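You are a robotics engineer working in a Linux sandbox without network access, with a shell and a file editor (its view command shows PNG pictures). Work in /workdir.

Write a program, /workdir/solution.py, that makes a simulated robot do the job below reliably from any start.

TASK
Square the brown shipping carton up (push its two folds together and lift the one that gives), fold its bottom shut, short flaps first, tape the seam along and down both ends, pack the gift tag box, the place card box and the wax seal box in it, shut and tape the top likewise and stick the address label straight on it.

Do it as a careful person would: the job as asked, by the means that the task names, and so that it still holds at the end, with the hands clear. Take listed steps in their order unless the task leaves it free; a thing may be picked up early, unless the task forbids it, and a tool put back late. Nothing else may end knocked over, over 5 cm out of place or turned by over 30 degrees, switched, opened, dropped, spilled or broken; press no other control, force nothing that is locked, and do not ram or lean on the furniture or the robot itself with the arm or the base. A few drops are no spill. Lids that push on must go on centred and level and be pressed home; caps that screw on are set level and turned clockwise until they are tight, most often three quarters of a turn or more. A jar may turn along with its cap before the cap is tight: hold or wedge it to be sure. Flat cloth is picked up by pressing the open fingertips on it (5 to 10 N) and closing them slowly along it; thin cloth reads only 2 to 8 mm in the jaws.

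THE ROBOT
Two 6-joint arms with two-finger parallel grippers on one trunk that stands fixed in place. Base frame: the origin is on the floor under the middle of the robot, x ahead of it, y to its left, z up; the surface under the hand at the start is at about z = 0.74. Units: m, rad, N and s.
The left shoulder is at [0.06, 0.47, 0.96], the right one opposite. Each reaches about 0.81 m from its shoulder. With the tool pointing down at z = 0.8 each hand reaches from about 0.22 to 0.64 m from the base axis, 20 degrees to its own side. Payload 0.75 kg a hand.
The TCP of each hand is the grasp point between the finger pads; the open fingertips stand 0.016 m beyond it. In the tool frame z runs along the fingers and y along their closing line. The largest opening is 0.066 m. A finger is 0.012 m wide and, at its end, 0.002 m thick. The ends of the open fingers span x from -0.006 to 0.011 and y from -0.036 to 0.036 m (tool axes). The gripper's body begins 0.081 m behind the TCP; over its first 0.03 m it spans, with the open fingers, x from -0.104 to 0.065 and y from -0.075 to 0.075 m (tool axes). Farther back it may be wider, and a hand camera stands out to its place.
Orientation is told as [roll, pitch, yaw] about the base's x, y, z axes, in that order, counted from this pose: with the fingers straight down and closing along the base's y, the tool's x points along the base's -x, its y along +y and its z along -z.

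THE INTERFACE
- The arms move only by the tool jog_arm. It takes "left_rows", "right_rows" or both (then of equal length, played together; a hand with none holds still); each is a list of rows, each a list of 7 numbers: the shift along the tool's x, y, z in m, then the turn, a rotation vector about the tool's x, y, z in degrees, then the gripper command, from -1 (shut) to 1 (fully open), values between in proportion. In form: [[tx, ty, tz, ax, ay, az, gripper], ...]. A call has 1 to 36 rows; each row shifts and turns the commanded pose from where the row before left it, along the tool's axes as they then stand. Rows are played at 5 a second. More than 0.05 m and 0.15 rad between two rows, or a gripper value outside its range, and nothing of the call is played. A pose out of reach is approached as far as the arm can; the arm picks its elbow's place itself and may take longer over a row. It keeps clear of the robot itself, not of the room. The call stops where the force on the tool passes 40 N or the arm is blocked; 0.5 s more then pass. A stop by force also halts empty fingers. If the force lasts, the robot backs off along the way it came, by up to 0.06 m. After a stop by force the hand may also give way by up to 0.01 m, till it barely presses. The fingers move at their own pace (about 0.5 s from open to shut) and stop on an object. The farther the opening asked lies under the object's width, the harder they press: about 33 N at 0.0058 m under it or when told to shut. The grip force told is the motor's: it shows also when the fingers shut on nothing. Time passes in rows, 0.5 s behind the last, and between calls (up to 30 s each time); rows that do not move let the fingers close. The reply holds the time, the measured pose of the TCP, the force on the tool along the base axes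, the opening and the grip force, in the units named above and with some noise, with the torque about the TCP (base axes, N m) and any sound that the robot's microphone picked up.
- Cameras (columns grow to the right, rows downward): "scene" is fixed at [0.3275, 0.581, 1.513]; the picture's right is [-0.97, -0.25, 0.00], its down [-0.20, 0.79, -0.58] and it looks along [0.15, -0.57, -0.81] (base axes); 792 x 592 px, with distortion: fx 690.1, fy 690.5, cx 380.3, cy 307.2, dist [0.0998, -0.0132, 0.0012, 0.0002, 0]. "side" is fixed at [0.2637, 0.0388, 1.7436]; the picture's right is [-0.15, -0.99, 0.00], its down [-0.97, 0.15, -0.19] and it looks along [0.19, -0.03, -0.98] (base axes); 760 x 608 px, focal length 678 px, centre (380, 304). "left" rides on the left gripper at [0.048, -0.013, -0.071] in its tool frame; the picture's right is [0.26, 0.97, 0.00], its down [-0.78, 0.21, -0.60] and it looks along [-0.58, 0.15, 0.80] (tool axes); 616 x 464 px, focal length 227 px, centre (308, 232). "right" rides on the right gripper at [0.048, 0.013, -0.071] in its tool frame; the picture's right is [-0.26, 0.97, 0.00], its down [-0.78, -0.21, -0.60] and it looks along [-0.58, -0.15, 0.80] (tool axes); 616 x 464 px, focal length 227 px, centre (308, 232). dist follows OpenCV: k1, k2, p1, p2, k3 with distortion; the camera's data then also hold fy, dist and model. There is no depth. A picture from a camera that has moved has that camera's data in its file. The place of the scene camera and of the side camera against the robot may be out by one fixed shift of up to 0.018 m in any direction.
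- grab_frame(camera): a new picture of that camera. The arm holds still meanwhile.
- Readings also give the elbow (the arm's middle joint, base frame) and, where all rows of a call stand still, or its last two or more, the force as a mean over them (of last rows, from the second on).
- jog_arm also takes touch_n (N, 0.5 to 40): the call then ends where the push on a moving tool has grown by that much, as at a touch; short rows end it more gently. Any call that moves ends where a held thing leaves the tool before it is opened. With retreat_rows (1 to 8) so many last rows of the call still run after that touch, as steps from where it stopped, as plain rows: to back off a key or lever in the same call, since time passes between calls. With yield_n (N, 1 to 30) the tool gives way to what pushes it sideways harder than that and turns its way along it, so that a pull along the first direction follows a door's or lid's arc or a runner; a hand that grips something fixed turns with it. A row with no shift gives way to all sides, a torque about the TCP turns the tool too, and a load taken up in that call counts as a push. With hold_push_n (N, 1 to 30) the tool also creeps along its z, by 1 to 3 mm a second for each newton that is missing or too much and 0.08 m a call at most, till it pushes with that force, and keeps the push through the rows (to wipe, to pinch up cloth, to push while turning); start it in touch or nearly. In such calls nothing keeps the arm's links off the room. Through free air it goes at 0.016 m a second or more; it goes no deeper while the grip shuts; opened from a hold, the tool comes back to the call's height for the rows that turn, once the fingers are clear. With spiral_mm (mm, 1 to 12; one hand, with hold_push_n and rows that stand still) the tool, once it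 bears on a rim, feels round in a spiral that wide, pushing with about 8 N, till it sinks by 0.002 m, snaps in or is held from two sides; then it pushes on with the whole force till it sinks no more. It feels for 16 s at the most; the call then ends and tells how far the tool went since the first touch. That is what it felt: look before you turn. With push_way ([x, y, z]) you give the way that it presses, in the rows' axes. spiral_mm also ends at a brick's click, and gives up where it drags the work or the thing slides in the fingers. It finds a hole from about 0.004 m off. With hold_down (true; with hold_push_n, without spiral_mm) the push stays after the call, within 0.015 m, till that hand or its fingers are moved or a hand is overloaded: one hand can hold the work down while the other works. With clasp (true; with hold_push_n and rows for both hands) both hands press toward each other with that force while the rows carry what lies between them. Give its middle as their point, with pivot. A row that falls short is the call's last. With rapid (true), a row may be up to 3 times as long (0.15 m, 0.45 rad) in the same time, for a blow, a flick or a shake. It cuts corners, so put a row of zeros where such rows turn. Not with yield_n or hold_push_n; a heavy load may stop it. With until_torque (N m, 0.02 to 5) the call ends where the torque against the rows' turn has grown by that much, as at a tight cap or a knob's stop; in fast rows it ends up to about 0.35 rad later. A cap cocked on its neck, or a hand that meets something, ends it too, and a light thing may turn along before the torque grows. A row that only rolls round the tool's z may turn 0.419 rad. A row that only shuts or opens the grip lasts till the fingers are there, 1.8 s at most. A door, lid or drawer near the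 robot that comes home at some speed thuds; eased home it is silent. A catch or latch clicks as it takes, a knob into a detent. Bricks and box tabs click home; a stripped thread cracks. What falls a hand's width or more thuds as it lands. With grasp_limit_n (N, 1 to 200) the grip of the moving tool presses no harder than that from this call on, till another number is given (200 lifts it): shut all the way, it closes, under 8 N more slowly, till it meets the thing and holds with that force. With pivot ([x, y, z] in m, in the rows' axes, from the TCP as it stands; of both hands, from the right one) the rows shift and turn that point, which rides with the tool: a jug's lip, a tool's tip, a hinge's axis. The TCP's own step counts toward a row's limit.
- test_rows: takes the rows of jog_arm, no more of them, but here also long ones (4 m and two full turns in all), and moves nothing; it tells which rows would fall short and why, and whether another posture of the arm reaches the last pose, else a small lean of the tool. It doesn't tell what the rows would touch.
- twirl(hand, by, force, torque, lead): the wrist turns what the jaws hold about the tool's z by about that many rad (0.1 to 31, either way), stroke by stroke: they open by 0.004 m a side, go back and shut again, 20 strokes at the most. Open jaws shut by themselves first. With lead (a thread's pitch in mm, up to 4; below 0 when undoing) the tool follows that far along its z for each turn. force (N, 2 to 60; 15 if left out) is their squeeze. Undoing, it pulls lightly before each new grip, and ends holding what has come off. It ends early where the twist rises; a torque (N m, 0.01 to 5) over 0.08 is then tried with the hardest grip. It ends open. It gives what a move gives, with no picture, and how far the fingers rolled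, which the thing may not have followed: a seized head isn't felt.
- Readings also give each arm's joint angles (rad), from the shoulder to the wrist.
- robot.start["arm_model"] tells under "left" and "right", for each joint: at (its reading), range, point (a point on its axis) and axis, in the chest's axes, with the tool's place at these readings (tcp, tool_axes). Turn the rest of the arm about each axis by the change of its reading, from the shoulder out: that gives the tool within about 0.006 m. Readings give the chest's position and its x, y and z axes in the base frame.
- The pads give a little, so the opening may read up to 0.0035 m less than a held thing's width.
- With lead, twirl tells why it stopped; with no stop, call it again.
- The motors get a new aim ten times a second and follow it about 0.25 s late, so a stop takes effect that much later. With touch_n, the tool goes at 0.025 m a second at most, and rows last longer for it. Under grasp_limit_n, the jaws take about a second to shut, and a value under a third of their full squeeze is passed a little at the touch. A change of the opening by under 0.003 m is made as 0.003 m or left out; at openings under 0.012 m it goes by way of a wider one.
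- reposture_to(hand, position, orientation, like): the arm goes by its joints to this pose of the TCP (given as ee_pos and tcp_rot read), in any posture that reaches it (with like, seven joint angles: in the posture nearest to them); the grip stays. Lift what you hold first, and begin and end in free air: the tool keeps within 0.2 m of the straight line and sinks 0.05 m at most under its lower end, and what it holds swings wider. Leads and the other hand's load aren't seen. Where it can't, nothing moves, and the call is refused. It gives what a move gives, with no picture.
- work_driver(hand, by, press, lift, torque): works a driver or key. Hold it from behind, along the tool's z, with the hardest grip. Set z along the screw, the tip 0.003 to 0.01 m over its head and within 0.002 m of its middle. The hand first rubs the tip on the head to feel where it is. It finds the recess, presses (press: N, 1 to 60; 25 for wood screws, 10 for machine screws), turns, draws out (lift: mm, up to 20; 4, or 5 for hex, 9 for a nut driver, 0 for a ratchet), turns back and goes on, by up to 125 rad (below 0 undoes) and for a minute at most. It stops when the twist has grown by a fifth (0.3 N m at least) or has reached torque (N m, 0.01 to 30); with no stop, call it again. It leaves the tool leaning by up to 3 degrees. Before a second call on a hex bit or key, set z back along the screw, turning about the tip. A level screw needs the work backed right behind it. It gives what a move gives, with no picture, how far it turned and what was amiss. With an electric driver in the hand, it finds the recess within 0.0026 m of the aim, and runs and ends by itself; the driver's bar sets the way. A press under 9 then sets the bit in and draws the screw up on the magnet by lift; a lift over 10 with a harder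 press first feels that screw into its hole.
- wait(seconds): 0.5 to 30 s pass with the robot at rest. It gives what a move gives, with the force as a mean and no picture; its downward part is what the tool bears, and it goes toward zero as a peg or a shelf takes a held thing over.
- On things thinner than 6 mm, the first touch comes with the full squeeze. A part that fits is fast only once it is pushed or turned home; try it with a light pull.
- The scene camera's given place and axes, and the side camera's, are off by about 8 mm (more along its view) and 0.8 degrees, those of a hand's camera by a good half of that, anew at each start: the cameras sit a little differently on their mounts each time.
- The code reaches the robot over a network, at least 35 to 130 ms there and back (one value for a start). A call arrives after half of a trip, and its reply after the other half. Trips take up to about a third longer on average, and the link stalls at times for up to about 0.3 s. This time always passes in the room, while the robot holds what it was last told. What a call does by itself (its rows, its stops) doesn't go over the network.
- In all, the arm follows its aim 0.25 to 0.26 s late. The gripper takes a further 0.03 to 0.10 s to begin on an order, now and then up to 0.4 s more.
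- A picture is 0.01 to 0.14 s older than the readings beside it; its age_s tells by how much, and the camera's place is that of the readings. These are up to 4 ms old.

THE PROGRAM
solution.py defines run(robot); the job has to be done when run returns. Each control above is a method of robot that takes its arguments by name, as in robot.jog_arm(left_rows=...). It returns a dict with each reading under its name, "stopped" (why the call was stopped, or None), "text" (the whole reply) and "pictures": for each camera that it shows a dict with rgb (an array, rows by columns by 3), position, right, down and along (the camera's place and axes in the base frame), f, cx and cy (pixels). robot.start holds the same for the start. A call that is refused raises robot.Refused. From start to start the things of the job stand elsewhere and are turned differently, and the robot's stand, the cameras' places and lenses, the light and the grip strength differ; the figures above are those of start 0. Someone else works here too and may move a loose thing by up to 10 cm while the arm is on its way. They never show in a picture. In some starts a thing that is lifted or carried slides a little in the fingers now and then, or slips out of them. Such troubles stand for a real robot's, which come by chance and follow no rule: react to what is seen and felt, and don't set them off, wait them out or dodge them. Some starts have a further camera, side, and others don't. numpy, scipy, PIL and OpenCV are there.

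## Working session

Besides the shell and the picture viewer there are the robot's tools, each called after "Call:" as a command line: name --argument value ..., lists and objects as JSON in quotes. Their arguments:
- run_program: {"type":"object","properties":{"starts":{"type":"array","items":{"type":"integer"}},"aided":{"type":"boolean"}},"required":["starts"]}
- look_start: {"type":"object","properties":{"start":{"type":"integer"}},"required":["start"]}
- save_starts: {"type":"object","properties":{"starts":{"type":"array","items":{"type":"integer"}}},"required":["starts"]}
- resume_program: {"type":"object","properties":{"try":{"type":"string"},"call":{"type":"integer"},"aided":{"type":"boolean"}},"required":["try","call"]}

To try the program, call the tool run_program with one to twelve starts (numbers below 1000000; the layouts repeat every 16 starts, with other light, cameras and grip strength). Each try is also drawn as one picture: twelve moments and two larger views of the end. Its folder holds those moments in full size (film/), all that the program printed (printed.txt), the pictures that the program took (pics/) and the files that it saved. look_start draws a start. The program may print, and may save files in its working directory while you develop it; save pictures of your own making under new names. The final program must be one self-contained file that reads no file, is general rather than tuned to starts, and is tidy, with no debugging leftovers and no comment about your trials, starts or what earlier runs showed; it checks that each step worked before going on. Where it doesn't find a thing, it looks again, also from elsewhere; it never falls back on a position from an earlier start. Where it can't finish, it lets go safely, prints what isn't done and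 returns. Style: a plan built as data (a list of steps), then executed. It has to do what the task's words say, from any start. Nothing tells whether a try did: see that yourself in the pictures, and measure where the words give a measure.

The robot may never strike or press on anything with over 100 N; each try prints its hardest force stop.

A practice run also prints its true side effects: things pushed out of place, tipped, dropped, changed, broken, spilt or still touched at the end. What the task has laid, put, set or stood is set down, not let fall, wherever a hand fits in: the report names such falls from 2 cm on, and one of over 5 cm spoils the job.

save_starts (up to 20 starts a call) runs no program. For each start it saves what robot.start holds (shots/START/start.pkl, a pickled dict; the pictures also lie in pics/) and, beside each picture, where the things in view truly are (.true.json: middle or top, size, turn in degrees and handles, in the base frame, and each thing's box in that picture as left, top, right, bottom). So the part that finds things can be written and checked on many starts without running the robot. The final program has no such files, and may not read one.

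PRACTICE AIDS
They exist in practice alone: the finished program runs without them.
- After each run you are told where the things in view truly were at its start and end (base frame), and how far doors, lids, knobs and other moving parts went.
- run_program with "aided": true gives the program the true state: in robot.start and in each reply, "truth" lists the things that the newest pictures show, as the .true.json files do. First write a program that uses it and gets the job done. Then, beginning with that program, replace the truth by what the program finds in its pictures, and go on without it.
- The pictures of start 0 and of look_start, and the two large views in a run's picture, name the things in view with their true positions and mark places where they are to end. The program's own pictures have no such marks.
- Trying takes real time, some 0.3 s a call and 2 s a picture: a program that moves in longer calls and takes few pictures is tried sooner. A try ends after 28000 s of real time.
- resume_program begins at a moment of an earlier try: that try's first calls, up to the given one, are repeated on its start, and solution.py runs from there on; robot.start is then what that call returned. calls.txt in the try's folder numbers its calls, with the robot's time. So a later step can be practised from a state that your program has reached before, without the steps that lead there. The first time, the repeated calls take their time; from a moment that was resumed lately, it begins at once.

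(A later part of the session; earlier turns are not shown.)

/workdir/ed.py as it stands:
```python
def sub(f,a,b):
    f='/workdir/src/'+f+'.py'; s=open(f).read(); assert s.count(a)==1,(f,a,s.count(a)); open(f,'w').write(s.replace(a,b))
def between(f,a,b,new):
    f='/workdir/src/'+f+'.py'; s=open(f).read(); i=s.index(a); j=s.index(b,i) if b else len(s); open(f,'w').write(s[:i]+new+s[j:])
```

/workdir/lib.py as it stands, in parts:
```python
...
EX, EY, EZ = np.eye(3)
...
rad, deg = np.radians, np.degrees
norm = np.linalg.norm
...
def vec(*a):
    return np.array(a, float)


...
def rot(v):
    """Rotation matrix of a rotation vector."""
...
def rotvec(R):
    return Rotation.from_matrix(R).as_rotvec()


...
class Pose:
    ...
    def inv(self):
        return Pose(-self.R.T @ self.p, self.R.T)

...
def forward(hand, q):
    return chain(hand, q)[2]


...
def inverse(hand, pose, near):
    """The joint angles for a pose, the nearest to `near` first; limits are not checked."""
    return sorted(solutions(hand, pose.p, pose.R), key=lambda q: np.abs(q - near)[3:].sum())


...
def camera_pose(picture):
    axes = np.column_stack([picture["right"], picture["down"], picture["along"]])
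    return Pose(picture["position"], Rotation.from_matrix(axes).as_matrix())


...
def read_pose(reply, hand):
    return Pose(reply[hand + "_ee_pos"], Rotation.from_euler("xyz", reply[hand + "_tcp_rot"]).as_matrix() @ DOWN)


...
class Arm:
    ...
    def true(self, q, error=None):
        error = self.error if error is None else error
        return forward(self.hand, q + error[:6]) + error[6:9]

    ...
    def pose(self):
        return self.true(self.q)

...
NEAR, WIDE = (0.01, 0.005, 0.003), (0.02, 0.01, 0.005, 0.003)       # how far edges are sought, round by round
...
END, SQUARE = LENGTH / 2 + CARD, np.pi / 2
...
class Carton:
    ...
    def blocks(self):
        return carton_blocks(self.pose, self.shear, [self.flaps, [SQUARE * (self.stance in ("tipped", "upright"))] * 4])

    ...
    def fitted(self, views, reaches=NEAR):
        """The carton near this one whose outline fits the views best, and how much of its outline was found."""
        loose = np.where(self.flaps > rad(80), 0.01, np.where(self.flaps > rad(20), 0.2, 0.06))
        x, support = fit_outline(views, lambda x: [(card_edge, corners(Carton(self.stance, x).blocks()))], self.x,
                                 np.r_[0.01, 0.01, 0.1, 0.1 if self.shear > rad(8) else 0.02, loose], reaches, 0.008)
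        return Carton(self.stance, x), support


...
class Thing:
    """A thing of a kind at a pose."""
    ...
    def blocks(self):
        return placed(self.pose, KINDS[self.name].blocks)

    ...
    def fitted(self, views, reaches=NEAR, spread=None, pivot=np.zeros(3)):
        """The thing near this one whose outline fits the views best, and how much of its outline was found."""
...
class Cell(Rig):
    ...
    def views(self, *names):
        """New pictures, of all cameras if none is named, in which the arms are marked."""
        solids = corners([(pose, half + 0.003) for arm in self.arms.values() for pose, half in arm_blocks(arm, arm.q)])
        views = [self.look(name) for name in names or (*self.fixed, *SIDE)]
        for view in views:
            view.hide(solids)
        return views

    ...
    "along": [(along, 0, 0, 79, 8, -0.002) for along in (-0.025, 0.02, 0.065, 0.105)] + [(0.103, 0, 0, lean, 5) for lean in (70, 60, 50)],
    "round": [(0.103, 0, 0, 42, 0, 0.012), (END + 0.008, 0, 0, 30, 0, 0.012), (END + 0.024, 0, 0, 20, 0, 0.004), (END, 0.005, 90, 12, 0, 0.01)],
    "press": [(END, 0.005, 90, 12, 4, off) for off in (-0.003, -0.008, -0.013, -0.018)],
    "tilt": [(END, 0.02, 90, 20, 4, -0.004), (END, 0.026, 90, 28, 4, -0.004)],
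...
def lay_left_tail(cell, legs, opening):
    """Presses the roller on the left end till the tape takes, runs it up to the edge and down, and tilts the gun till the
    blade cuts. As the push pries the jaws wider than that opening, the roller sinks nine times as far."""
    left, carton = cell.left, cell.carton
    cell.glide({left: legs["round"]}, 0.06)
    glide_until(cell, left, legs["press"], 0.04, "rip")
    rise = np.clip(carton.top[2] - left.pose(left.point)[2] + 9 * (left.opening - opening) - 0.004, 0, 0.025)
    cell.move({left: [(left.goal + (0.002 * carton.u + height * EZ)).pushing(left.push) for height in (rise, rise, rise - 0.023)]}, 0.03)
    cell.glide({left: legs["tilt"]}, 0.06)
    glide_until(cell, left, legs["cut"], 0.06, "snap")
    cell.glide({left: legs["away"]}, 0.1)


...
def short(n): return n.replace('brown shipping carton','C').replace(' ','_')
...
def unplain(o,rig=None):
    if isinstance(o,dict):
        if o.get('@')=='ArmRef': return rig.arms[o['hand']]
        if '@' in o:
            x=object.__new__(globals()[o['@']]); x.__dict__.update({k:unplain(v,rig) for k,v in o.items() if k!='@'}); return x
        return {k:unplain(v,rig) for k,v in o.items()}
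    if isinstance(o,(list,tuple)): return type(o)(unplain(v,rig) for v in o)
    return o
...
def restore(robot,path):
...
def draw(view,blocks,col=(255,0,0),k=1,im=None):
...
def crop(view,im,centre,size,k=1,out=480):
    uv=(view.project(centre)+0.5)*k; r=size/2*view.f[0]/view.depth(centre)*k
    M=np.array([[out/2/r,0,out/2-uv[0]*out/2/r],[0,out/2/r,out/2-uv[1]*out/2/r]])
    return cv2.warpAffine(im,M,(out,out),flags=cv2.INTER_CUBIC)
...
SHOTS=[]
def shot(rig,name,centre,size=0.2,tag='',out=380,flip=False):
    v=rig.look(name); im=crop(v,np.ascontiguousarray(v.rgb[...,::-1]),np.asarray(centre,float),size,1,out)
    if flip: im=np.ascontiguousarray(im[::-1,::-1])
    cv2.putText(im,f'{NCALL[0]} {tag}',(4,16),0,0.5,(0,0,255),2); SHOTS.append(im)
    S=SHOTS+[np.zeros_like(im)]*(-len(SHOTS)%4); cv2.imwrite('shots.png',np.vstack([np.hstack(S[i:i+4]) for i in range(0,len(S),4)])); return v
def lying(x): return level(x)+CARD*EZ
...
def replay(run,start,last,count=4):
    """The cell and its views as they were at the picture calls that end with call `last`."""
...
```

```bash
cd /workdir; cat > lt.py <<'EOF'
# lt.py run: the left-tail phases of all tapings
import sys,glob; from lib import *
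run=int(sys.argv[1])
for d in sorted(glob.glob(f'/workdir/runs/{run:03d}_start*')):
  L=pickle.load(open(d+'/log.pkl','rb')); C=None; on=False; G=max(e['rep'].get('left_grip_force',0) for e in L)
  for e in L:
    T={short(t['name']):t for t in e['rep'].get('truth',[])}
    C=T.get('C',C); g=T.get('red_tape_gun'); S=e['state']
    if g and e['name']=='jog_arm' and e['hands']==['left'] and S['arms']['left']['carried']=='tape gun' and e['arms']['right']['push'][2]<-12:
        hold=unplain(S['arms']['left']['hold']); K=unplain(S['rig']['things'])['carton']; r=e['rep']; A=e['arms']['left']
        q=inverse('left',read_pose(r,'left'),np.delete(r['left_joint angles'],2))[0]; P=(forward('left',q+A['err'][:6])+A['err'][6:9])@hold.inv()
        R=rot(rad(C['yaw'])*EZ); u,w=R[:,0],R[:,1]; off=vec(*C['centre'])*(1,1,0); mid=min((off+k*0.077*w for k in (1,-1)),key=lambda m:norm(m[:2]-K.x[:2]))+K.top[2]*EZ
        an=lambda v: deg(np.arctan2(v[2],-v@u)); h=vec(*g['handles'][0])-g['centre']; dl=an(h)-an(P.R@vec(-0.0934,-0.0173,0))
        roller=vec(*g['centre'])+P.R@rot(-rad(dl)*EZ)@vec(0.1375,-0.0505,0); lean=an(-P.R[:,0])
        if lean<30:
            if not on: print(f"\n{d.split('start')[1]:>4} G{G:.0f} {e['n']}",end=' ')
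            on=True; t=np.round(R.T@(roller-mid)*1e3).astype(int)
            print(f"| {dl:+.0f} {-t[0]},{t[1]},{t[2]} g{r['left_finger_gap']*1e3:.1f} {'R'*r.get('heard','').count('rip')}",end='')
        else: on=False
EOF
python3 lt.py 93; grep -n "ROLLER\b.*=\|ROLLER_RADIUS =\|^END\|END =" src/*.py | head -5
```

```text
 100 G34 216 | -0 134,0,-9 g21.8 | +1 128,-3,-21 g21.8 | +2 127,-3,-26 g22.1 | +3 127,-5,-28 g22.1 R| +5 126,-12,-35 g22.4 R| +6 134,-10,-41 g22.4 
 100 G34 463 | -1 131,6,-10 g21.8 | +2 129,7,-25 g21.8 R| +5 129,4,-38 g22.1 RR| +5 128,7,-42 g22.1 
 101 G23 195 | +3 128,-7,-26 g21.9 | +10 131,-2,-47 g23.0 | +10 130,0,-49 g23.0 | +10 129,0,-52 g23.0 | +11 129,-4,-54 g23.0 | +13 129,-4,-53 g23.0 | +7 129,2,-53 g22.8 
 101 G23 277 | +0 130,1,-10 g21.9 | +3 124,0,-23 g22.2 R| +8 126,-6,-42 g23.4 R| +7 125,0,-37 g23.4 
 101 G23 536 | -0 130,4,-6 g21.9 | +2 125,2,-17 g22.2 R| +5 125,-2,-38 g23.0 R| +6 124,0,-36 g23.0 R
 104 G25 331 | +0 131,-6,-2 g22.0 | +1 128,-3,-5 g22.1 | +3 126,-8,-13 g22.8 | +5 126,-10,-22 g23.2 | +7 125,-11,-27 g23.9 | +9 124,-20,-30 g25.0 | +11 145,-17,-44 g25.0 
 107 G34 199 | +1 129,-2,-9 g22.0 R| +2 129,-9,-22 g22.0 R| +4 128,-15,-35 g22.3 R| +4 127,-12,-38 g22.3 
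 107 G34 446 | +1 136,0,-17 g21.7 | +2 130,0,-24 g21.7 R| +2 130,0,-34 g22.0 R| +2 129,3,-39 g22.0 
 109 G22 265 | +1 137,-2,-14 g21.9 | +1 125,-3,-17 g21.9 | +3 125,-3,-24 g22.2 R| +7 127,-7,-42 g23.2 R| +7 132,0,-44 g23.2 
 109 G22 528 | +0 134,-1,-9 g21.9 | +2 125,-4,-18 g22.0 R| +5 125,-9,-38 g22.6 R| +5 124,-2,-35 g22.6 
  38 G22 200 | -0 135,-1,-10 g21.9 | +1 126,-2,-16 g22.0 R| +4 125,-4,-35 g22.6 R| +4 124,-4,-32 g22.6 
  38 G22 499 | -0 136,-3,-10 g21.9 | +1 125,-4,-15 g22.0 R| +2 125,-7,-32 g22.2 R| +3 124,-5,-33 g22.2 
  97 G34 286 | -0 134,5,-9 g21.9 | +1 126,5,-18 g21.9 R| +0 125,-2,-23 g21.9 R| +0 124,-1,-24 g21.9 
  99 G28 223 | +0 129,-2,-6 g21.6 | +1 125,-2,-3 g21.6 R| -2 126,3,-5 g22.0 | -2 122,4,3 g21.6 Rsrc/d_models.py:195:END, SQUARE = LENGTH / 2 + CARD, np.pi / 2
src/d_models.py:294:ROLLER, ROLLER_RADIUS = vec(0.104, -0.06, 0), 0.0125
src/h_square.py:4:FIRST_BEND, LAST_BEND = 100, 136                        # the creases keep about 35 and 86 degrees of these
```

```bash
cd /workdir; cat > t2.py <<'EOF'
from lib import *
for st,n in ((99,202),(100,196),(109,214)):
    cell=replay(93,st,n); arm=cell.left; arm.held=[]
    v=cell.views(*cell.fixed,'right'); g=Thing('tape gun',arm.pose@arm.hold.inv())
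    print(st,arm.hold.p,g.fitted(v,WIDE)[1])
    for x in v:
        im=x.rgb[...,::-1].copy(); k=2; im=cv2.resize(im,None,fx=k,fy=k,interpolation=cv2.INTER_CUBIC)
        im=draw(x,g.blocks(),k=2,im=im)
        im=crop(x,im,g.pose.p,0.36,2,520); cv2.putText(im,f'{st}',(4,16),0,0.5,(0,0,255),2); SHOTS.append(im)
S=SHOTS+[np.zeros_like(im)]*(-len(SHOTS)%3); cv2.imwrite('shots.png',np.vstack([np.hstack(S[i:i+3]) for i in range(0,len(S),3)]))
EOF
python3 t2.py; sed -n '/^ROLLER/,/^FEEDER/p' src/d_models.py; sed -n '/^class Thing/,/^END/p' src/d_models.py; sed -n '/\[18[0-9]\]/,/\[203\]/p' runs/093_start99/out.txt | cut -c1-140
```

```text
99 [-0.0797 -0.0276 -0.0009] 0.275609756097561
100 [-0.0797 -0.0276 -0.0009] 0.3850574712643678
109 [-0.0797 -0.0276 -0.0009] 0.4098360655737705
ROLLER, ROLLER_RADIUS = vec(0.104, -0.06, 0), 0.0125
HANDLE = span((-0.186, -0.059), (-0.0375, -0.0178), (-0.0135, 0.0135))
HANDLE_PIECES = [(HANDLE[0] + k * HANDLE[1] * EX, HANDLE[1] / (5, 1, 1)) for k in (-0.8, -0.4, 0, 0.4, 0.8)]
GUN = Kind([(red_edge, [drum(0.038, 0.0255)]), (red_edge, corners(HANDLE_PIECES)), (amber_edge, [drum(0.0538, -0.0255, 0.0255)])],
           [(is_red, drum(0.022, 0.0255)[::4]), (is_red, surface([HANDLE], 0.016))],
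           [(Pose(R=rot(rad(a) * EZ)), vec(0.05, 0.021, 0.029)) for a in range(0, 180, 45)]
           + [HANDLE, (Pose((0.025, -0.032, 0), rot(rad(-7.3) * EZ)), vec(0.08, 0.02, 0.029)), (Pose(ROLLER), vec(0.012, 0.012, 0.029))],
           0.029, width=0.021, mass=0.4)

# The feeder's frame lies on the table, with y from the label's free end toward the feeder's back.
HOUSING, SHEET = span((-0.0595, 0.0595), (-0.049, 0.058), (0, 0.074)), span((-0.025, 0.025), (-0.083, -0.007), (0.0754, 0.0756))
FEEDER = Kind([(dark_edge, corners([HOUSING])), (white_edge, corners([SHEET]))],
class Thing:
    """A thing of a kind at a pose."""

    def __init__(self, name, pose=Pose()):
        self.name, self.pose = name, pose
        self.x = np.r_[pose.p[:2], np.arctan2(pose.R[1, 0], pose.R[0, 0])]
        self.level, self.yaws = level(self.x), self.x[2] + KINDS[name].yaws

    def at(self, x):
        return Thing(self.name, level(x) + KINDS[self.name].height * EZ)

    def blocks(self):
        return placed(self.pose, KINDS[self.name].blocks)

    def patches(self):
        return [(test, points + KINDS[self.name].height * EZ) for test, points in KINDS[self.name].patches]

    def fitted(self, views, reaches=NEAR, spread=None, pivot=np.zeros(3)):
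        """The thing near this one whose outline fits the views best, and how much of its outline was found."""
        def moved(x):
            return self.pose @ Pose(x[:3] + pivot, rot(x[3:])) @ Pose(-pivot)

        kind = KINDS[self.name]
        x, support = fit_outline(views, lambda x: [(gate, [moved(x)(solid) for solid in solids]) for gate, solids in kind.parts],
                                 np.zeros(6), (0.01, 0.01, kind.loose, 0, 0, 0.2) if spread is None else spread, reaches, 0.005)
        return Thing(self.name, moved(x)), support
[186]   spot upturned [0.3797 0.0529] [-74.8  90.5  43.3  87.9  43.2  87.9] s=0.69 d=[-1. -0.]
--- 7 tape the bottom [call 186 t=259.4]
[186]   best_site [0.395 0.066] -70 gain 0.1
[193]   spot tape gun [0.595  0.39   0.7696] -90.3 s=0.62 d=[ 0. -0.]
[202]   check_hold [-0.0786 -0.0276  0.007 ] [0.  0.9 0. ] gap 0.0216 s=0.26
[202]   gun_legs askew 1.1
[210]   spot upturned [0.3796 0.0528] [-74.9  90.5  44.7  87.9  42.9  87.9] s=0.59 d=[-0. -0.]
[215]   gun_legs askew 1.2
[219]   >> ['heard: rip, rip, rip']
[220]   >> ['heard: rip']
[222]   >> ['heard: rip, rip, rip']
[224]   >> ['heard: rip']
[226]   >> ['heard: rip']
[227]   >> ['heard: rip']
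[230]   >> ['heard: snap']
[236]   check_hold [-0.0786 -0.0276  0.007 ] [0.  0.9 0. ] gap 0.022 s=0.24
[250]   spot upturned [0.391  0.0444] [-78.   90.6  90.2  89.9  90.2  89.9] s=0.57 d=[ 8. -9.]
[250]   tape_shares [1.  1.  0.5] tails [0, 20]
[250] TROUBLE the tape does not run along the seam and down both ends @tape_seam:2095
[255]   spot upturned [0.3906 0.0445] [-78.2  90.9  90.   89.9  90.3  89.9] s=0.65 d=[-0.  0.]
[260]   spot tape gun [0.5907 0.3902 0.7692] -90.7 s=0.76 d=[-3. -2.]
[267]   spot tape gun [0.5907 0.3902 0.7695] -90.7 s=0.58 d=[ 0. -0.]
[276]   check_hold [-0.0764 -0.0276  0.0064] [0.  0.9 0. ] gap 0.0216 s=0.28
[276]   gun_legs askew 1.7
[284]   spot upturned [0.3909 0.0444] [-78.2  90.7  90.   89.9  90.3  89.9] s=0.63 d=[ 0. -0.]
[289]   gun_legs askew 1.7
[293]   >> ['heard: rip, rip']
[294]   >> ['heard: rip']
[295]   >> ["right hand out of reach, approached as far as the arm can: row 11 (row 11: the arm would meet the robot's body; short by 0.004 
[295] TROUBLE a move was cut short: out of reach @play:534<glide:546<move:560<run_tape:2070
[297]   >> ['heard: snap']
[307]   spot upturned [0.3854 0.0424] [-77.5  90.7  90.   89.9  90.1  89.9] s=0.55 d=[-6. -2.]
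[311]   check_hold [-0.0788 -0.0276  0.0064] [0.  1.1 0. ] gap 0.0216 s=0.28
[311]   gun_legs askew 1.5
[319]   spot upturned [0.3852 0.0428] [-77.5  90.2  90.   89.9  90.1  89.9] s=0.54 d=[-0.  0.]
[324]   gun_legs askew 1.6
[328]   >> ['heard: rip, rip, rip, rip']
[329]   >> ['heard: rip']
[330]   >> ["right hand out of reach, approached as far as the arm can: row 12 (row 12: the arm would meet the robot's body; short by 0.007 
[330] TROUBLE a move was cut short: out of reach @play:534<glide:546<move:560<run_tape:2070
```

View /workdir/shots.png

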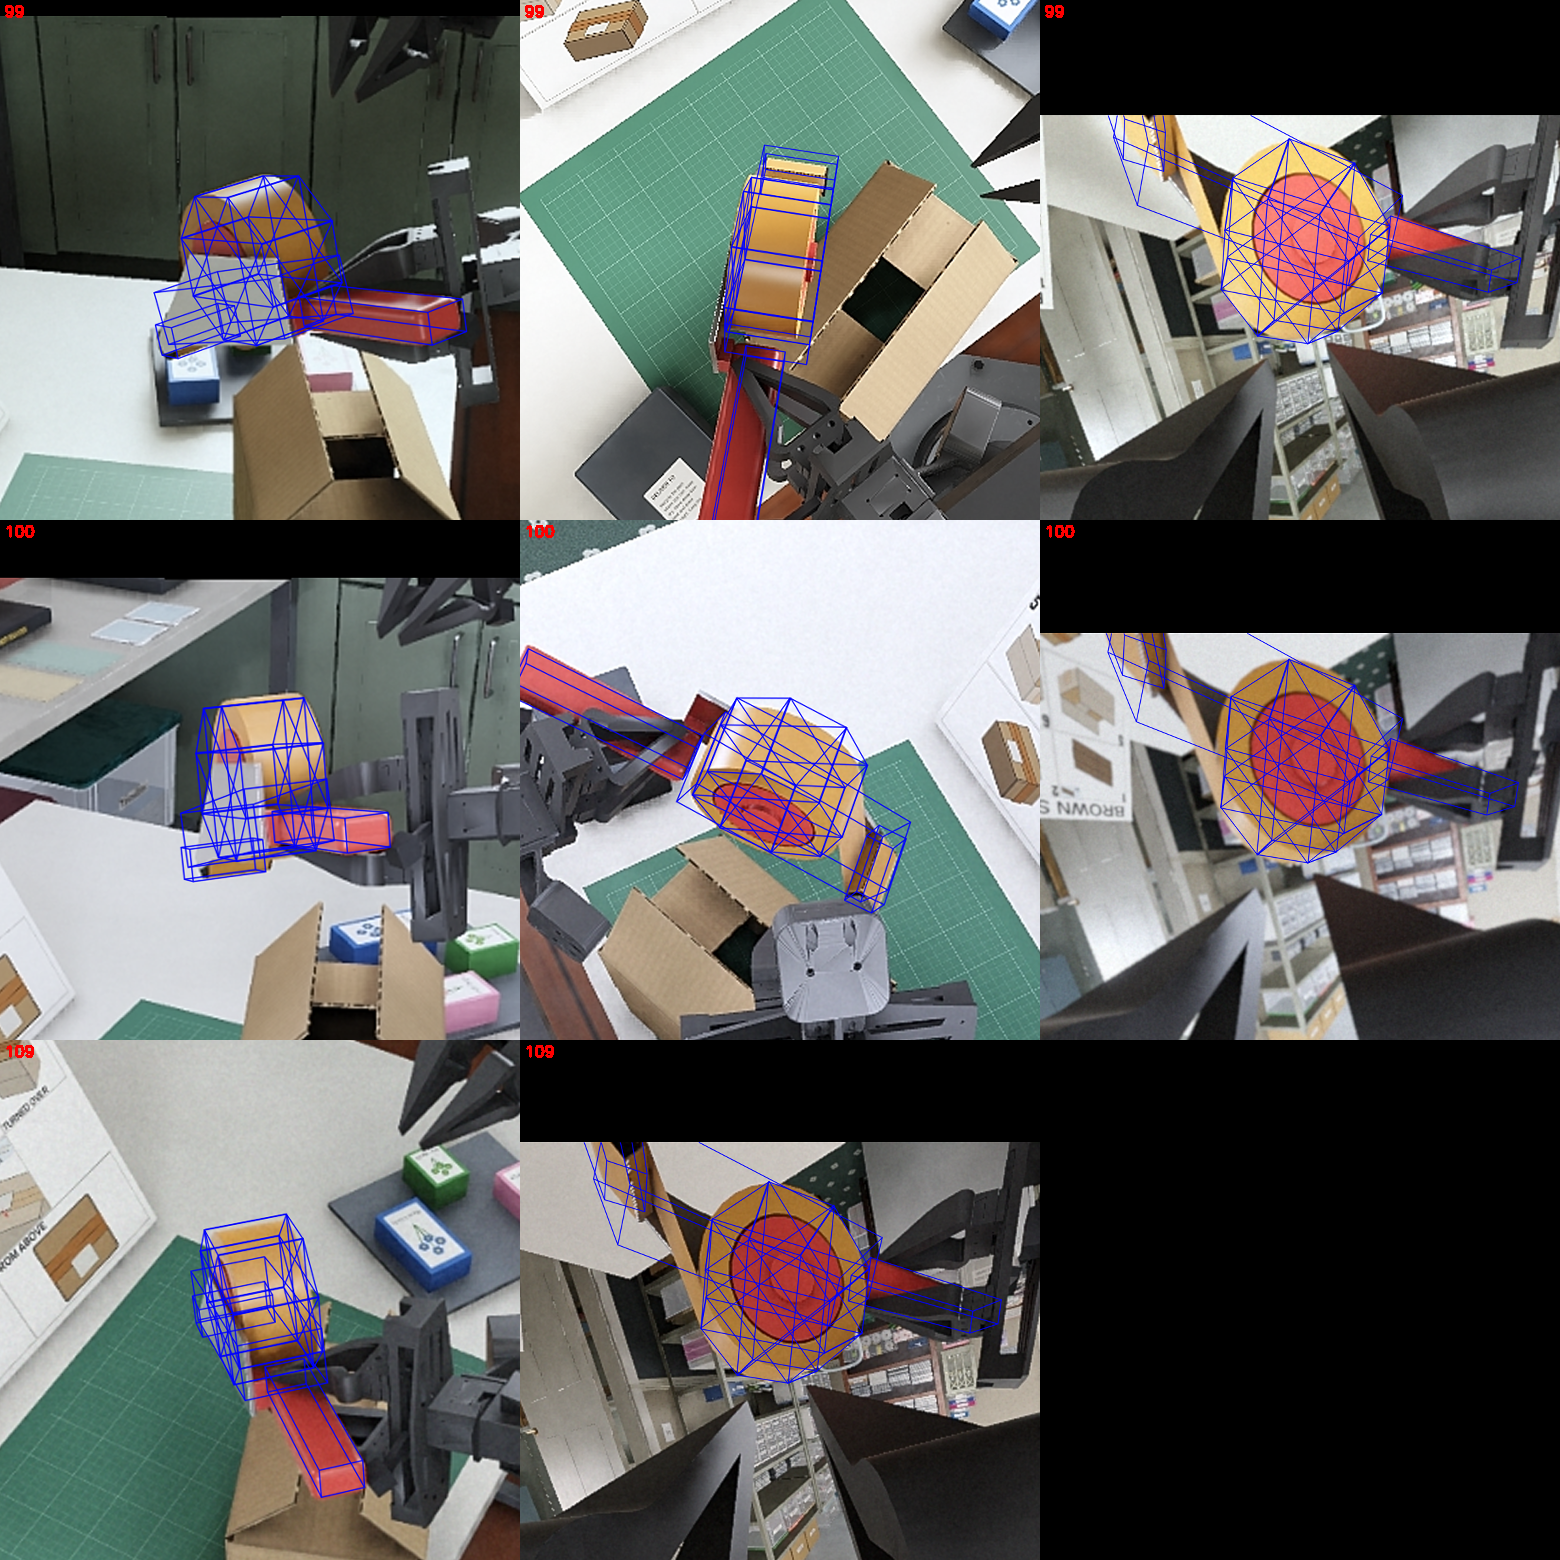

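```bash
cd /workdir; python3 gn.py 93 99 215 231; python3 gn.py 93 38 192 200; cat > t3.py <<'EOF'
from lib import *
import glob
for d in sorted(glob.glob('runs/093_start*')):
    st=d.split('start')[1]; c=restore(None,d+'/ck_2.pkl')
    L=pickle.load(open(d+'/log.pkl','rb'))
    out=[]
    for n,P in c.fixed.items():
        g=camera_pose([e['cams'][n] for e in L if n in e['cams']][0]); out.append(f"{n} {np.round((P.p-g.p)*1e3)} {np.round(deg(rotvec(P.R@g.R.T)),1)}")
    print(st,' '.join(out))
    for a in c.arms.values():
        res=[]
        for q,seen,w in a.sightings:
            eye=a.true(q)@a.eye(); res.append(round(np.abs(w@np.r_[seen.p-eye.p,rotvec(seen.R@eye.R.T)]).max(),1))
        print('   ',a.hand[0],np.round(deg(a.error[:6]),1),np.round(a.error[6:12]*1e3),np.round(deg(a.error[12:]),1),[float(r) for r in res])
EOF
python3 t3.py
```

```text
216 lean 51 + 0.6 roller read [137   1  55] true [134  -1  56] axis [-1.  1.] C [0.304, 0.038] -75.0 
217 lean 52 + 0.5 roller read [133   1  53] true [131  -1  55] axis [-1.  0.] C [0.304, 0.038] -75.0 
218 lean 71 + 0.5 roller read [128  -4 -44] true [126  -7 -42] axis [-3. -1.] C [0.304, 0.038] -75.0 
219 lean 69 + -1.2 roller read [84  1 15] true [88 -2 16] axis [0. 0.] C [0.304, 0.038] -75.0 rip, rip, rip
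220 lean 73 + -0.9 roller read [56 -1 15] true [58 -3 16] axis [0. 0.] C [0.304, 0.038] -75.0 rip
222 lean 50 + -0.8 roller read [-102    2   14] true [-100   -1   15] axis [ 1. -0.] C [0.304, 0.038] -75.0 rip, rip, rip
223 lean 14 + 0.2 roller read [-131    2   -7] true [-129   -2   -6] axis [ 8. 19.] C [0.304, 0.038] -75.0 
224 lean 12 + 0.6 roller read [-120   11   -2] true [-125   -2   -3] axis [ 9. 18.] C [0.309, 0.035] -77.0 rip
225 lean 9 + -1.7 roller read [-117   21  -10] true [-126    3   -5] axis [11. 20.] C [0.313, 0.032] -78.0 
226 lean 24 + -1.9 roller read [-114   24   -1] true [-122    4    3] axis [9. 3.] C [0.313, 0.032] -78.0 rip
227 lean 35 + 1.0 roller read [-110   -1  -28] true [-125  -23  -30] axis [ 3. -0.] C [0.313, 0.032] -78.0 rip
228 lean 41 + 0.8 roller read [-110   -2  -28] true [-124  -25  -29] axis [ 3. -1.] C [0.313, 0.032] -78.0 
229 lean 46 + 0.6 roller read [-109   -3  -27] true [-123  -25  -27] axis [ 3. -0.] C [0.313, 0.032] -78.0 
230 lean 51 + 0.9 roller read [-111   -2  -27] true [-125  -25  -28] axis [ 3. -0.] C [0.313, 0.032] -78.0 snap
231 lean 42 + 0.7 roller read [-127    1  114] true [-142  -21  113] axis [ 5. -2.] C [0.313, 0.032] -78.0 
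193 lean 52 + -0.2 roller read [133  -6  52] true [130  -6  56] axis [-1.  1.] C [0.306, 0.018] -76.0 
194 lean 51 + -0.1 roller read [135   0  57] true [131  -1  61] axis [-1.  0.] C [0.306, 0.018] -76.0 
195 lean 71 + -0.4 roller read [129  -3 -44] true [128  -3 -38] axis [-6. -1.] C [0.306, 0.018] -76.0 
196 lean 69 + -0.9 roller read [80  2 11] true [82  0 16] axis [1. 0.] C [0.306, 0.018] -76.0 rip, rip
197 lean 74 + -0.6 roller read [53  0 11] true [54 -2 15] axis [-0.  0.] C [0.306, 0.018] -76.0 rip
199 lean 51 + -1.0 roller read [-103    1   11] true [-103   -2   16] axis [ 1. -0.] C [0.307, 0.019] -76.0 rip, rip, rip
200 lean 14 + -0.1 roller read [-130    0  -10] true [-135   -1  -10] axis [ 7. 19.] C [0.307, 0.019] -76.0 
100 scene [ 5. 11.  4.] [0.3 0.4 0.2] side [17.  4.  1.] [-0.2 -0.2  0. ]
    l [-1.   0.1  0.3  2.  -1.6 -1.5] [ 17. -10.   1.  -7.   0.   2.] [-0.2 -0.   0.1] [1.1, 0.5, 2.1, 2.8, 0.8]
    r [-0.2  0.2  0.2 -0.8 -0.9 -0.7] [19. -6.  1. -1.  6.  4.] [-0.1 -0.3 -0.1] [1.1, 0.8, 0.9, 1.4, 0.8]
101 scene [-3. 13. -3.] [-0.4 -0.1 -0.3] side [-6. 21. 10.] [ 0.6 -0.3  0.6]
    l [ 0.4  0.   0.2 -1.7  1.2 -1. ] [-9. 11.  1.  3. -1. -4.] [-0.  -0.6  0. ] [0.7, 0.9, 0.5, 0.9, 0.7]
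    r [ 0.6 -0.2  0.3 -1.5 -1.  -1.5] [-14.  12.   0.  -2.  -1.  -0.] [ 0.1  0.1 -0. ] [0.3, 0.3, 0.5, 0.7, 0.7]
103 scene [-7. 26.  4.] [-0.7 -0.5 -0.2]
    l [ 1.5  0.2 -0.5 -5.3 -1.7 -1.9] [-24.  13.  -1.  -3.  -2.  -2.] [ 0.1 -0.1  0.1] [1.2, 0.8, 0.9, 1.2, 0.7]
    r [-1.4 -0.3  0.1  4.7  1.5  0.5] [-9. 10.  1.  2.  4. -2.] [ 0.1 -0.3 -0. ] [0.8, 0.7, 1.0, 1.3, 1.1]
104 scene [-10.  -5.   6.] [ 0.3 -0.1 -0.7]
    l [-0.3 -0.5  0.   2.8  2.7  1.9] [-0.  3. -1.  3.  4. -7.] [ 0.1 -0.1 -0.1] [0.8, 1.3, 1.9, 2.0, 1.7]
    r [ 0.8  0.1  0.4 -4.1  0.3 -1.4] [-13.   4.   0.   1.  -1.   2.] [ 0.1 -0.4 -0. ] [1.0, 0.9, 1.2, 1.0, 1.2]
106 scene [7. 7. 6.] [-0.2  0.3 -0.2] side [8. 2. 6.] [ 0.1 -0.2  0.1]
    l [ 0.1  0.  -0.3 -0.   2.  -4.3] [14. 16.  0.  4. -7. -5.] [-0.2 -0.3  0.2] [1.0, 0.5, 0.5, 0.4, 0.6]
    r [-0.9 -0.1 -0.2  3.5  1.4 -1.6] [12. 11.  1.  2.  2. -3.] [ 0.1  0.3 -0.1] [0.9, 0.7, 0.6, 0.9, 0.6]
107 scene [-9.  6.  4.] [ 0.2 -0.5 -0.4]
    l [-0.  -0.1  0.   0.6 -1.  -1.7] [-12.  13.  -0.  -6.  -0.   2.] [-0.   0.   0.1] [0.4, 0.3, 0.3, 0.6, 0.5]
    r [ 0.9  0.1 -0.3 -2.3  2.  -4.3] [-3. 12. -1. -3.  0. -0.] [-0.1 -0.5 -0.1] [0.6, 1.1, 0.6, 1.4, 0.8]
109 scene [ 5. 26. 15.] [-0.4  0.4 -0.3]
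    l [ 0.4  0.2 -0.  -1.9  0.7 -4.6] [19. 26.  0. -1.  3.  1.] [0.1 0.3 0.1] [0.5, 0.7, 0.8, 0.7, 0.6]
    r [-0.3 -0.1  0.6  0.3  0.8  3.4] [22. 30.  2. -3.  1.  0.] [0.1 0.6 0.1] [0.4, 0.6, 0.5, 0.9, 0.5]
110 scene [-3. 12.  2.] [-0.2 -0.2  0.1]
    l [-0.1 -0.1 -0.2  1.8  0.7 -2.6] [-8. 16.  1.  3.  1. -3.] [-0.2  0.8  0. ] [1.0, 0.9, 1.0, 1.2, 1.8]
    r [-1.6 -0.3  0.1  4.8  2.9 -2.3] [ 0.  7.  1. -0.  3.  2.] [-0.2 -0.  -0.1] [0.8, 1.1, 1.9, 2.0, 1.4]
38 scene [12.  8.  9.] [-0.5  0.5 -0.2] side [ 2. 13. 10.] [-0.6  0.1  0.2]
    l [ 0.2  0.6 -0.5 -2.2 -0.9  0.5] [-6.  0.  2.  8. -7. -9.] [-0.   0.1  0. ] [0.6, 0.9, 0.9, 2.0, 1.5]
    r [-0.3 -0.   0.4  0.4  1.3 -0.6] [ 9.  1.  2. -0.  2.  1.] [ 0.2  0.2 -0.1] [0.5, 0.6, 1.4, 2.0, 0.6]
96 scene [-4. 17. 17.] [ 0.1  0.2 -0. ] side [ 2. 12.  4.] [-0.6  0.1 -0.2]
    l [-0.1 -0.1 -0.4  1.9 -0.1  1.7] [ 9. 28. -1.  1.  2.  1.] [ 0.1 -0.8 -0.1] [0.9, 1.4, 0.7, 1.4, 1.3]
    r [-0.4  0.1  0.1  0.4 -0.1  1.6] [ 7. 27.  0. -1.  1.  7.] [ 0.  -0.3  0. ] [1.1, 0.5, 1.1, 1.3, 0.6]
97 scene [ 15.  -2. -10.] [-0.   0.2 -0.4] side [ 9.  6. -6.] [-0.   0.2  0.2]
    l [ 0.2 -0.1 -0.1 -0.1  0.9 -1.1] [ 7.  9.  0.  2.  1. -1.] [-0.3 -0.   0. ] [0.4, 0.4, 0.6, 0.5, 1.0]
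    r [-0.4  0.   0.3  0.1 -0.2  0.7] [ 2.  9.  1. -1. -3.  5.] [-0.4  0.1  0.1] [0.9, 0.5, 0.5, 1.6, 0.8]
99 scene [18.  9.  6.] [ 0.3 -0.1 -0.6] side [ 8.  1. -2.] [0.  0.3 0.2]
    l [ 1.3 -0.  -0.3 -3.  -2.6  1.7] [-5. -4. -2. -2.  4.  8.] [ 0.   0.1 -0.1] [0.6, 0.5, 0.6, 1.6, 1.0]
    r [-0.5 -0.5 -0.1  4.1  1.8  1.8] [ 14. -13.  -2.  -4.  -1.  -2.] [ 0.2 -0.4  0. ] [0.9, 0.6, 1.2, 0.8, 1.0]
```

```bash
cd /workdir; cat > t_ed.py <<'EOF'
from ed import *
sub('l_tape','(END, 0.005, 90, 12, 0, 0.01)]','(END, 0.009, 90, 12, 0, 0.01)]')
sub('l_tape','[(END, 0.005, 90, 12, 4, off)','[(END, 0.009, 90, 12, 4, off)')
sub('l_tape','opening) - 0.004, 0, 0.025)','opening) - 0.007, 0, 0.025)')
EOF
python3 t_ed.py; cat src/h_square.py; sed -n '/^--- 2/,/^--- 7/p' runs/093_start96/out.txt | cut -c1-150
```

```text
# ---------------------------------------------------------------- squaring the carton up

SHEARS = (2, 20, 35, 50, 65, 85)
FIRST_BEND, LAST_BEND = 100, 136                        # the creases keep about 35 and 86 degrees of these


def on_ledge(carton, forward, height):
    """The shut fingertips before the flat carton, where its lowest flap stands out from under the others."""
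    return tips_at(carton.level((0.025, forward - 0.13, height)), aim(slant(carton.w, 43), -carton.u))


def on_lower_flap(carton):
    """The open fingertips on the lowest flap of the slanted carton."""
    R = aim(slant(carton.w, 53), -EZ)
    return Pose(carton.level((0, -0.107, CARD)) - R @ vec(0.008, 0, 0.016), R)


def at_fold(carton, angle):
    """The corner of the shut fingertips at the right fold, with the right wall lifted so far."""
    R, t, radius = aim(slant(-carton.u, 14 + 0.8 * angle), carton.u), rad(angle), np.interp(angle, (20, 60), (0.148, 0.139))
    return Pose(carton.level((0.106 + radius * np.cos(t), -0.03, radius * np.sin(t) - 0.002)) - R @ vec(-0.001, 0, 0.016), R)


def on_wall(carton, angle):
    """The shut fingertips on the right wall, lifted so far."""
    wall = carton.pose @ Pose(LENGTH / 2 * EX, rot(-rad(angle) * EY))
    return tips_at(wall((0.135, -0.028, -0.004)), aim(slant(-carton.u, min(60, 15 + 0.8 * angle)), carton.u))


def bending_costs(cell, carton, sites):
    pin = on_lower_flap(carton)
    hands = [(cell.left, pin), (cell.left, pin + (0.025 * EZ - 0.022 * carton.w)),
             (cell.right, on_wall(carton, LAST_BEND)), (cell.right, on_wall(carton, 35) + 0.04 * carton.u)]
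    return site_costs(cell, carton.sheared(38), sites, hands + rolling_hands(cell, carton.sheared(86)), carton.sheared(LAST_BEND).blocks())


def lifting_costs(cell, carton, sites):
    hands = [(cell.left, on_ledge(carton, 0, 0.005)), (cell.right, at_fold(carton, 2) + 0.008 * carton.u),
             (cell.right, at_fold(carton, 45)), (cell.right, on_wall(carton, FIRST_BEND)),
             (cell.right, flap_holds(cell, carton.sheared(38))[cell.right][0])]
    return site_costs(cell, carton, sites, hands, carton.sheared(FIRST_BEND + 6).blocks())


def on_flat(carton, arm):
    """The open fingertips on the flat carton, near the fold on the hand's side."""
    point = carton.level((0.085 - 0.125 * arm.side, -0.03, 0.007))
    return tips_at(point, aim(slant(outward(arm, point), 13), -outward(arm, point)))


def drag_flat(cell, carton, site):
    """Both hands press on the flat carton and draw it to a site."""
    ways = []
    for arm in (cell.left, cell.right):
        touch, arm.grip = on_flat(carton, arm), 0.5
        ways.append(Way(arm, [[touch + 0.09 * EZ, touch + 0.025 * EZ, touch + 0.003 * EZ, touch.pushing(-6 * EZ)]]))
    cell.approach("carton", *ways)
    cell.move({way.arm: way.path[2:] for way in ways}, 0.04)
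    slide(cell, [cell.left, cell.right], cell.carton, site, 3, 0.04)
    cell.move({way.arm: [way.arm.goal + 0.002 * EZ, way.arm.goal + 0.08 * EZ] for way in ways}, 0.1)
    return cell.locate(site)


def pin_ledge(cell, rise):
    """The left fingertips go in over the lowest flap and press on it; if they bear on top of the others, they try lower."""
    arm, carton = cell.left, cell.carton
    for height in (0.0075, 0.006, 0.0045):
        cell.move({arm: on_ledge(carton, 0, height) + rise}, 0.03)
        cell.settle(arm)
        cell.move({arm: [on_ledge(carton, 0.016, height) + rise, (on_ledge(carton, 0.016, 0.005) + rise).pushing(1.5 * carton.w - 8 * EZ)]}, 0.02)
        if arm.miss[2] < 0.004:
            return arm.goal
        cell.move({arm: [on_ledge(carton, forward, 0.017) + rise for forward in (0.016, -0.002)]}, 0.03)
    raise Trouble("the fingertips do not get onto the lowest flap")


def lift_fold(cell):
    """The left hand pins the lowest flap down; the right one pushes the right fold in, lifts it and bends the walls up."""
    left, right = cell.left, cell.right
    carton = cell.known("carton", *map(cell.carton.sheared, SHEARS))
    if carton.shear > rad(14):
        return
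    site, gain = best_site(cell, carton, [lifting_costs, holding(*((arm, on_flat(carton, arm)) for arm in (left, right)))], [bending_costs])
    if gain > 0.8 * DETOUR:
        carton = drag_flat(cell, carton, site)
    left.grip = right.grip = -1.0

    def touches(carton):
        return {left: on_ledge(carton, -0.001, 0.002), right: at_fold(carton, 1.7) + 0.009 * carton.u}

    cell.approach("carton", *(Way(arm, [[touch + 0.1 * EZ, touch + 0.02 * EZ, touch]]) for arm, touch in touches(carton).items()))
    carton = cell.carton
    cell.move({arm: [touch + 0.004 * EZ, touch.pushing(-4 * EZ)] for arm, touch in touches(carton).items()}, 0.03)
    rise = {arm: np.clip(arm.miss[2], -0.004, 0.004) * EZ for arm in (left, right)}
    cell.move({left: on_ledge(carton, 0, 0.006) + rise[left], right: touches(carton)[right] + (rise[right] + 0.002 * EZ)}, 0.03)
    pin = pin_ledge(cell, rise[left])

    def arc(carton, *angles):
        return [(at_fold(carton, angle) + rise[right]).pushing(-3 * carton.u) for angle in angles]

    cell.move({right: arc(carton, 2, 8, 18, 30)}, 0.04)
    lifted, support = cell.spot(cell.views(), [carton.sheared(28), carton], 0.03)
    if support >= SEEN and lifted.shear > rad(14):
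        carton = lifted
        cell.move({right: arc(carton, 36, 48, 60) + [on_wall(carton, angle).pushing(-2 * carton.u) for angle in range(70, FIRST_BEND + 1, 10)]}, 0.07)
        cell.call("wait", seconds=1)
        cell.move({right: [on_wall(carton, angle) for angle in (85, 70, 55, 40)]}, 0.1)
    else:
        cell.move({right: eased(arc(carton, 18, 8, 2))}, 0.05)
    cell.move({left: [pin + 0.003 * EZ, pin + (0.025 * EZ - 0.014 * carton.w), pin + (0.12 * EZ - 0.03 * carton.w)],
               right: [right.goal, right.goal + (0.03 * carton.u + 0.02 * EZ), right.goal + (0.04 * carton.u + 0.12 * EZ)]}, 0.12)
    if cell.locate(*map(carton.sheared, (35, 50, 20, 2))).shear < rad(14):
        raise Trouble("the carton is still flat")


def bend_square(cell):
    """The left hand holds the lower wall; the right one bends the others far over, so that they spring back to upright."""
    left, right = cell.left, cell.right
    lift_fold(cell)
    carton = cell.carton
    if carton.shear > rad(80):
        return
    carton = bring(cell, bending_costs)
    left.grip, right.grip = 1.0, -1.0
    u, w, pin = carton.u, carton.w, on_lower_flap(carton)
    arc = [on_wall(carton, angle).pushing(-2 * u) for angle in np.linspace(deg(carton.shear), LAST_BEND, 11)]
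    back = [on_wall(carton, angle) for angle in (120, 105, 90, 78)]
    hold = Way(left, [[pin + (0.14 * EZ - 0.05 * w), pin + (0.025 * EZ - 0.022 * w), pin + 0.008 * EZ, pin, pin.pushing(-10 * EZ)]])
    bend = Way(right, [[arc[0] + (0.05 * u + 0.12 * EZ), arc[0] + 0.04 * u] + arc + back + [back[-1] + (0.06 * u + 0.1 * EZ)]])
    cell.approach("carton", hold, bend)
    cell.move({left: hold.path[2:]}, 0.05)
    cell.move({right: bend.path[2:-5]}, 0.1)
    cell.call("wait", seconds=8)
    cell.move({right: bend.path[-5:-1]}, 0.1)
    cell.move({left: hold.path[3::-1], right: bend.path[-1]}, 0.12)
    if cell.locate(*map(cell.carton.sheared, SHEARS[::-1])).shear < rad(76):
        raise Trouble("the carton is not square")
--- 2 lift the flat carton's fold [call 31 t=31.6]
[31]   best_site [0.483 0.122] -100 gain 4.5
[38]   spot lying [0.4455 0.1122] [-68.6   1.9  -0.8  -2.    1.2  -0.3] s=0.74 d=[-0.  0.]
[46]   spot lying [0.4883 0.1177] [-100.5    2.     0.5   -1.7    0.7   -3.2] s=0.78 d=[ 5. -4.]
[53]   spot lying [0.4882 0.1185] [-100.6    2.4   -0.8   -1.7    0.3   -2.8] s=0.81 d=[-0.  1.]
[63]   spot lying [0.4948 0.1196] [-100.2   30.1   -0.5   -2.4    0.7    1. ] s=0.72 d=[7. 1.]
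[72]   spot lying [0.4979 0.1254] [-98.   40.4  -0.2  -0.2   1.2  -1.6] s=0.86 d=[3. 6.]
--- 3 square the carton up [call 72 t=84.7]
[79]   spot lying [0.4976 0.1251] [-98.1  41.   -0.3   0.8  -0.   -0.2] s=0.79 d=[-0. -0.]
[89]   spot lying [0.4978 0.1284] [-97.2  90.4   0.5   0.1   0.3  -0.7] s=0.83 d=[0. 3.]
--- 4 stand it with its bottom up [call 89 t=115.5]
[89]   best_site [0.399 0.066] -70 gain 445.7
[96]   spot lying [0.4978 0.1284] [-97.2  90.4  -0.2   0.3   1.   -1.2] s=0.78 d=[0. 0.]
[106]   spot upturned [0.3983 0.0732] [-69.5  85.2  -0.6   0.1   3.    0.9] s=0.76 d=[-1.  7.]
--- 5 fold the bottom's short flaps [call 106 t=139.0]
[113]   spot upturned [0.3983 0.0729] [-69.6  85.2  -0.5   0.3   2.7   0.9] s=0.72 d=[-0. -0.]
[121]   spot upturned [0.3603 0.0951] [-31.9  59.2  -1.3   1.    0.1   1.3] s=0.71 d=[-38.  22.]
[121] TROUBLE the short flaps have not stayed folded @fold_short_flaps:1856
[126]   spot upturned [0.3602 0.0953] [-31.9  59.   -1.4   0.9   0.3   1.4] s=0.74 d=[-0.  0.]
[126]   best_site [0.385 0.052] -70 gain 203.0
[133]   spot upturned [0.3604 0.0953] [-31.8  58.5  -1.9   1.7   0.3   0.4] s=0.61 d=[ 0. -0.]
[144]   spot upturned [0.4003 0.0553] [-67.7  86.1  -1.1   0.6  -1.2   0.8] s=0.71 d=[15.  3.]
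[151]   spot upturned [0.4005 0.0553] [-67.7  86.1  -1.3   0.4  -1.    0.8] s=0.69 d=[0. 0.]
[159]   spot upturned [0.358 0.077] [-31.3  58.7  -1.5   1.1   0.3   1.4] s=0.71 d=[-42.  22.]
[159] TROUBLE the short flaps have not stayed folded @fold_short_flaps:1856
[164]   spot upturned [0.3581 0.077 ] [-31.3  58.6  -1.5   1.1   0.3   1.4] s=0.69 d=[ 0. -0.]
[164]   best_site [0.385 0.052] -70 gain 195.5
[171]   spot upturned [0.3581 0.0775] [-31.3  58.   -2.2   1.6   0.5   0.7] s=0.56 d=[0. 1.]
[182]   spot upturned [0.4111 0.0576] [-58.7  77.5  -2.    0.9   0.4   1.3] s=0.72 d=[26.  6.]
[189]   spot upturned [0.4112 0.0573] [-58.7  77.8  -2.    1.1   0.4   0.8] s=0.68 d=[ 0. -0.]
[198]   spot upturned [0.4056 0.0646] [-112.1   84.2    0.7   62.1  -10.7   56.3] s=0.17 d=[-6.  7.]
[203]   spot upturned [0.4073 0.0727] [-112.7   86.3    1.    54.8  -10.8   57. ] s=0.17 d=[-4. 15.]
[208]   spot upturned [0.4076 0.0499] [-116.2   81.6    0.9    1.3   -2.7   -2.3] s=0.22 d=[-4. -7.]
[213]   spot upturned [0.3968 0.0532] [-59.9  76.3   3.9  52.9  -1.3  65.3] s=0.16 d=[-14.  -4.]
[213] TROUBLE the carton is not to be seen @locate:1227<fold_short_flaps:1855
```

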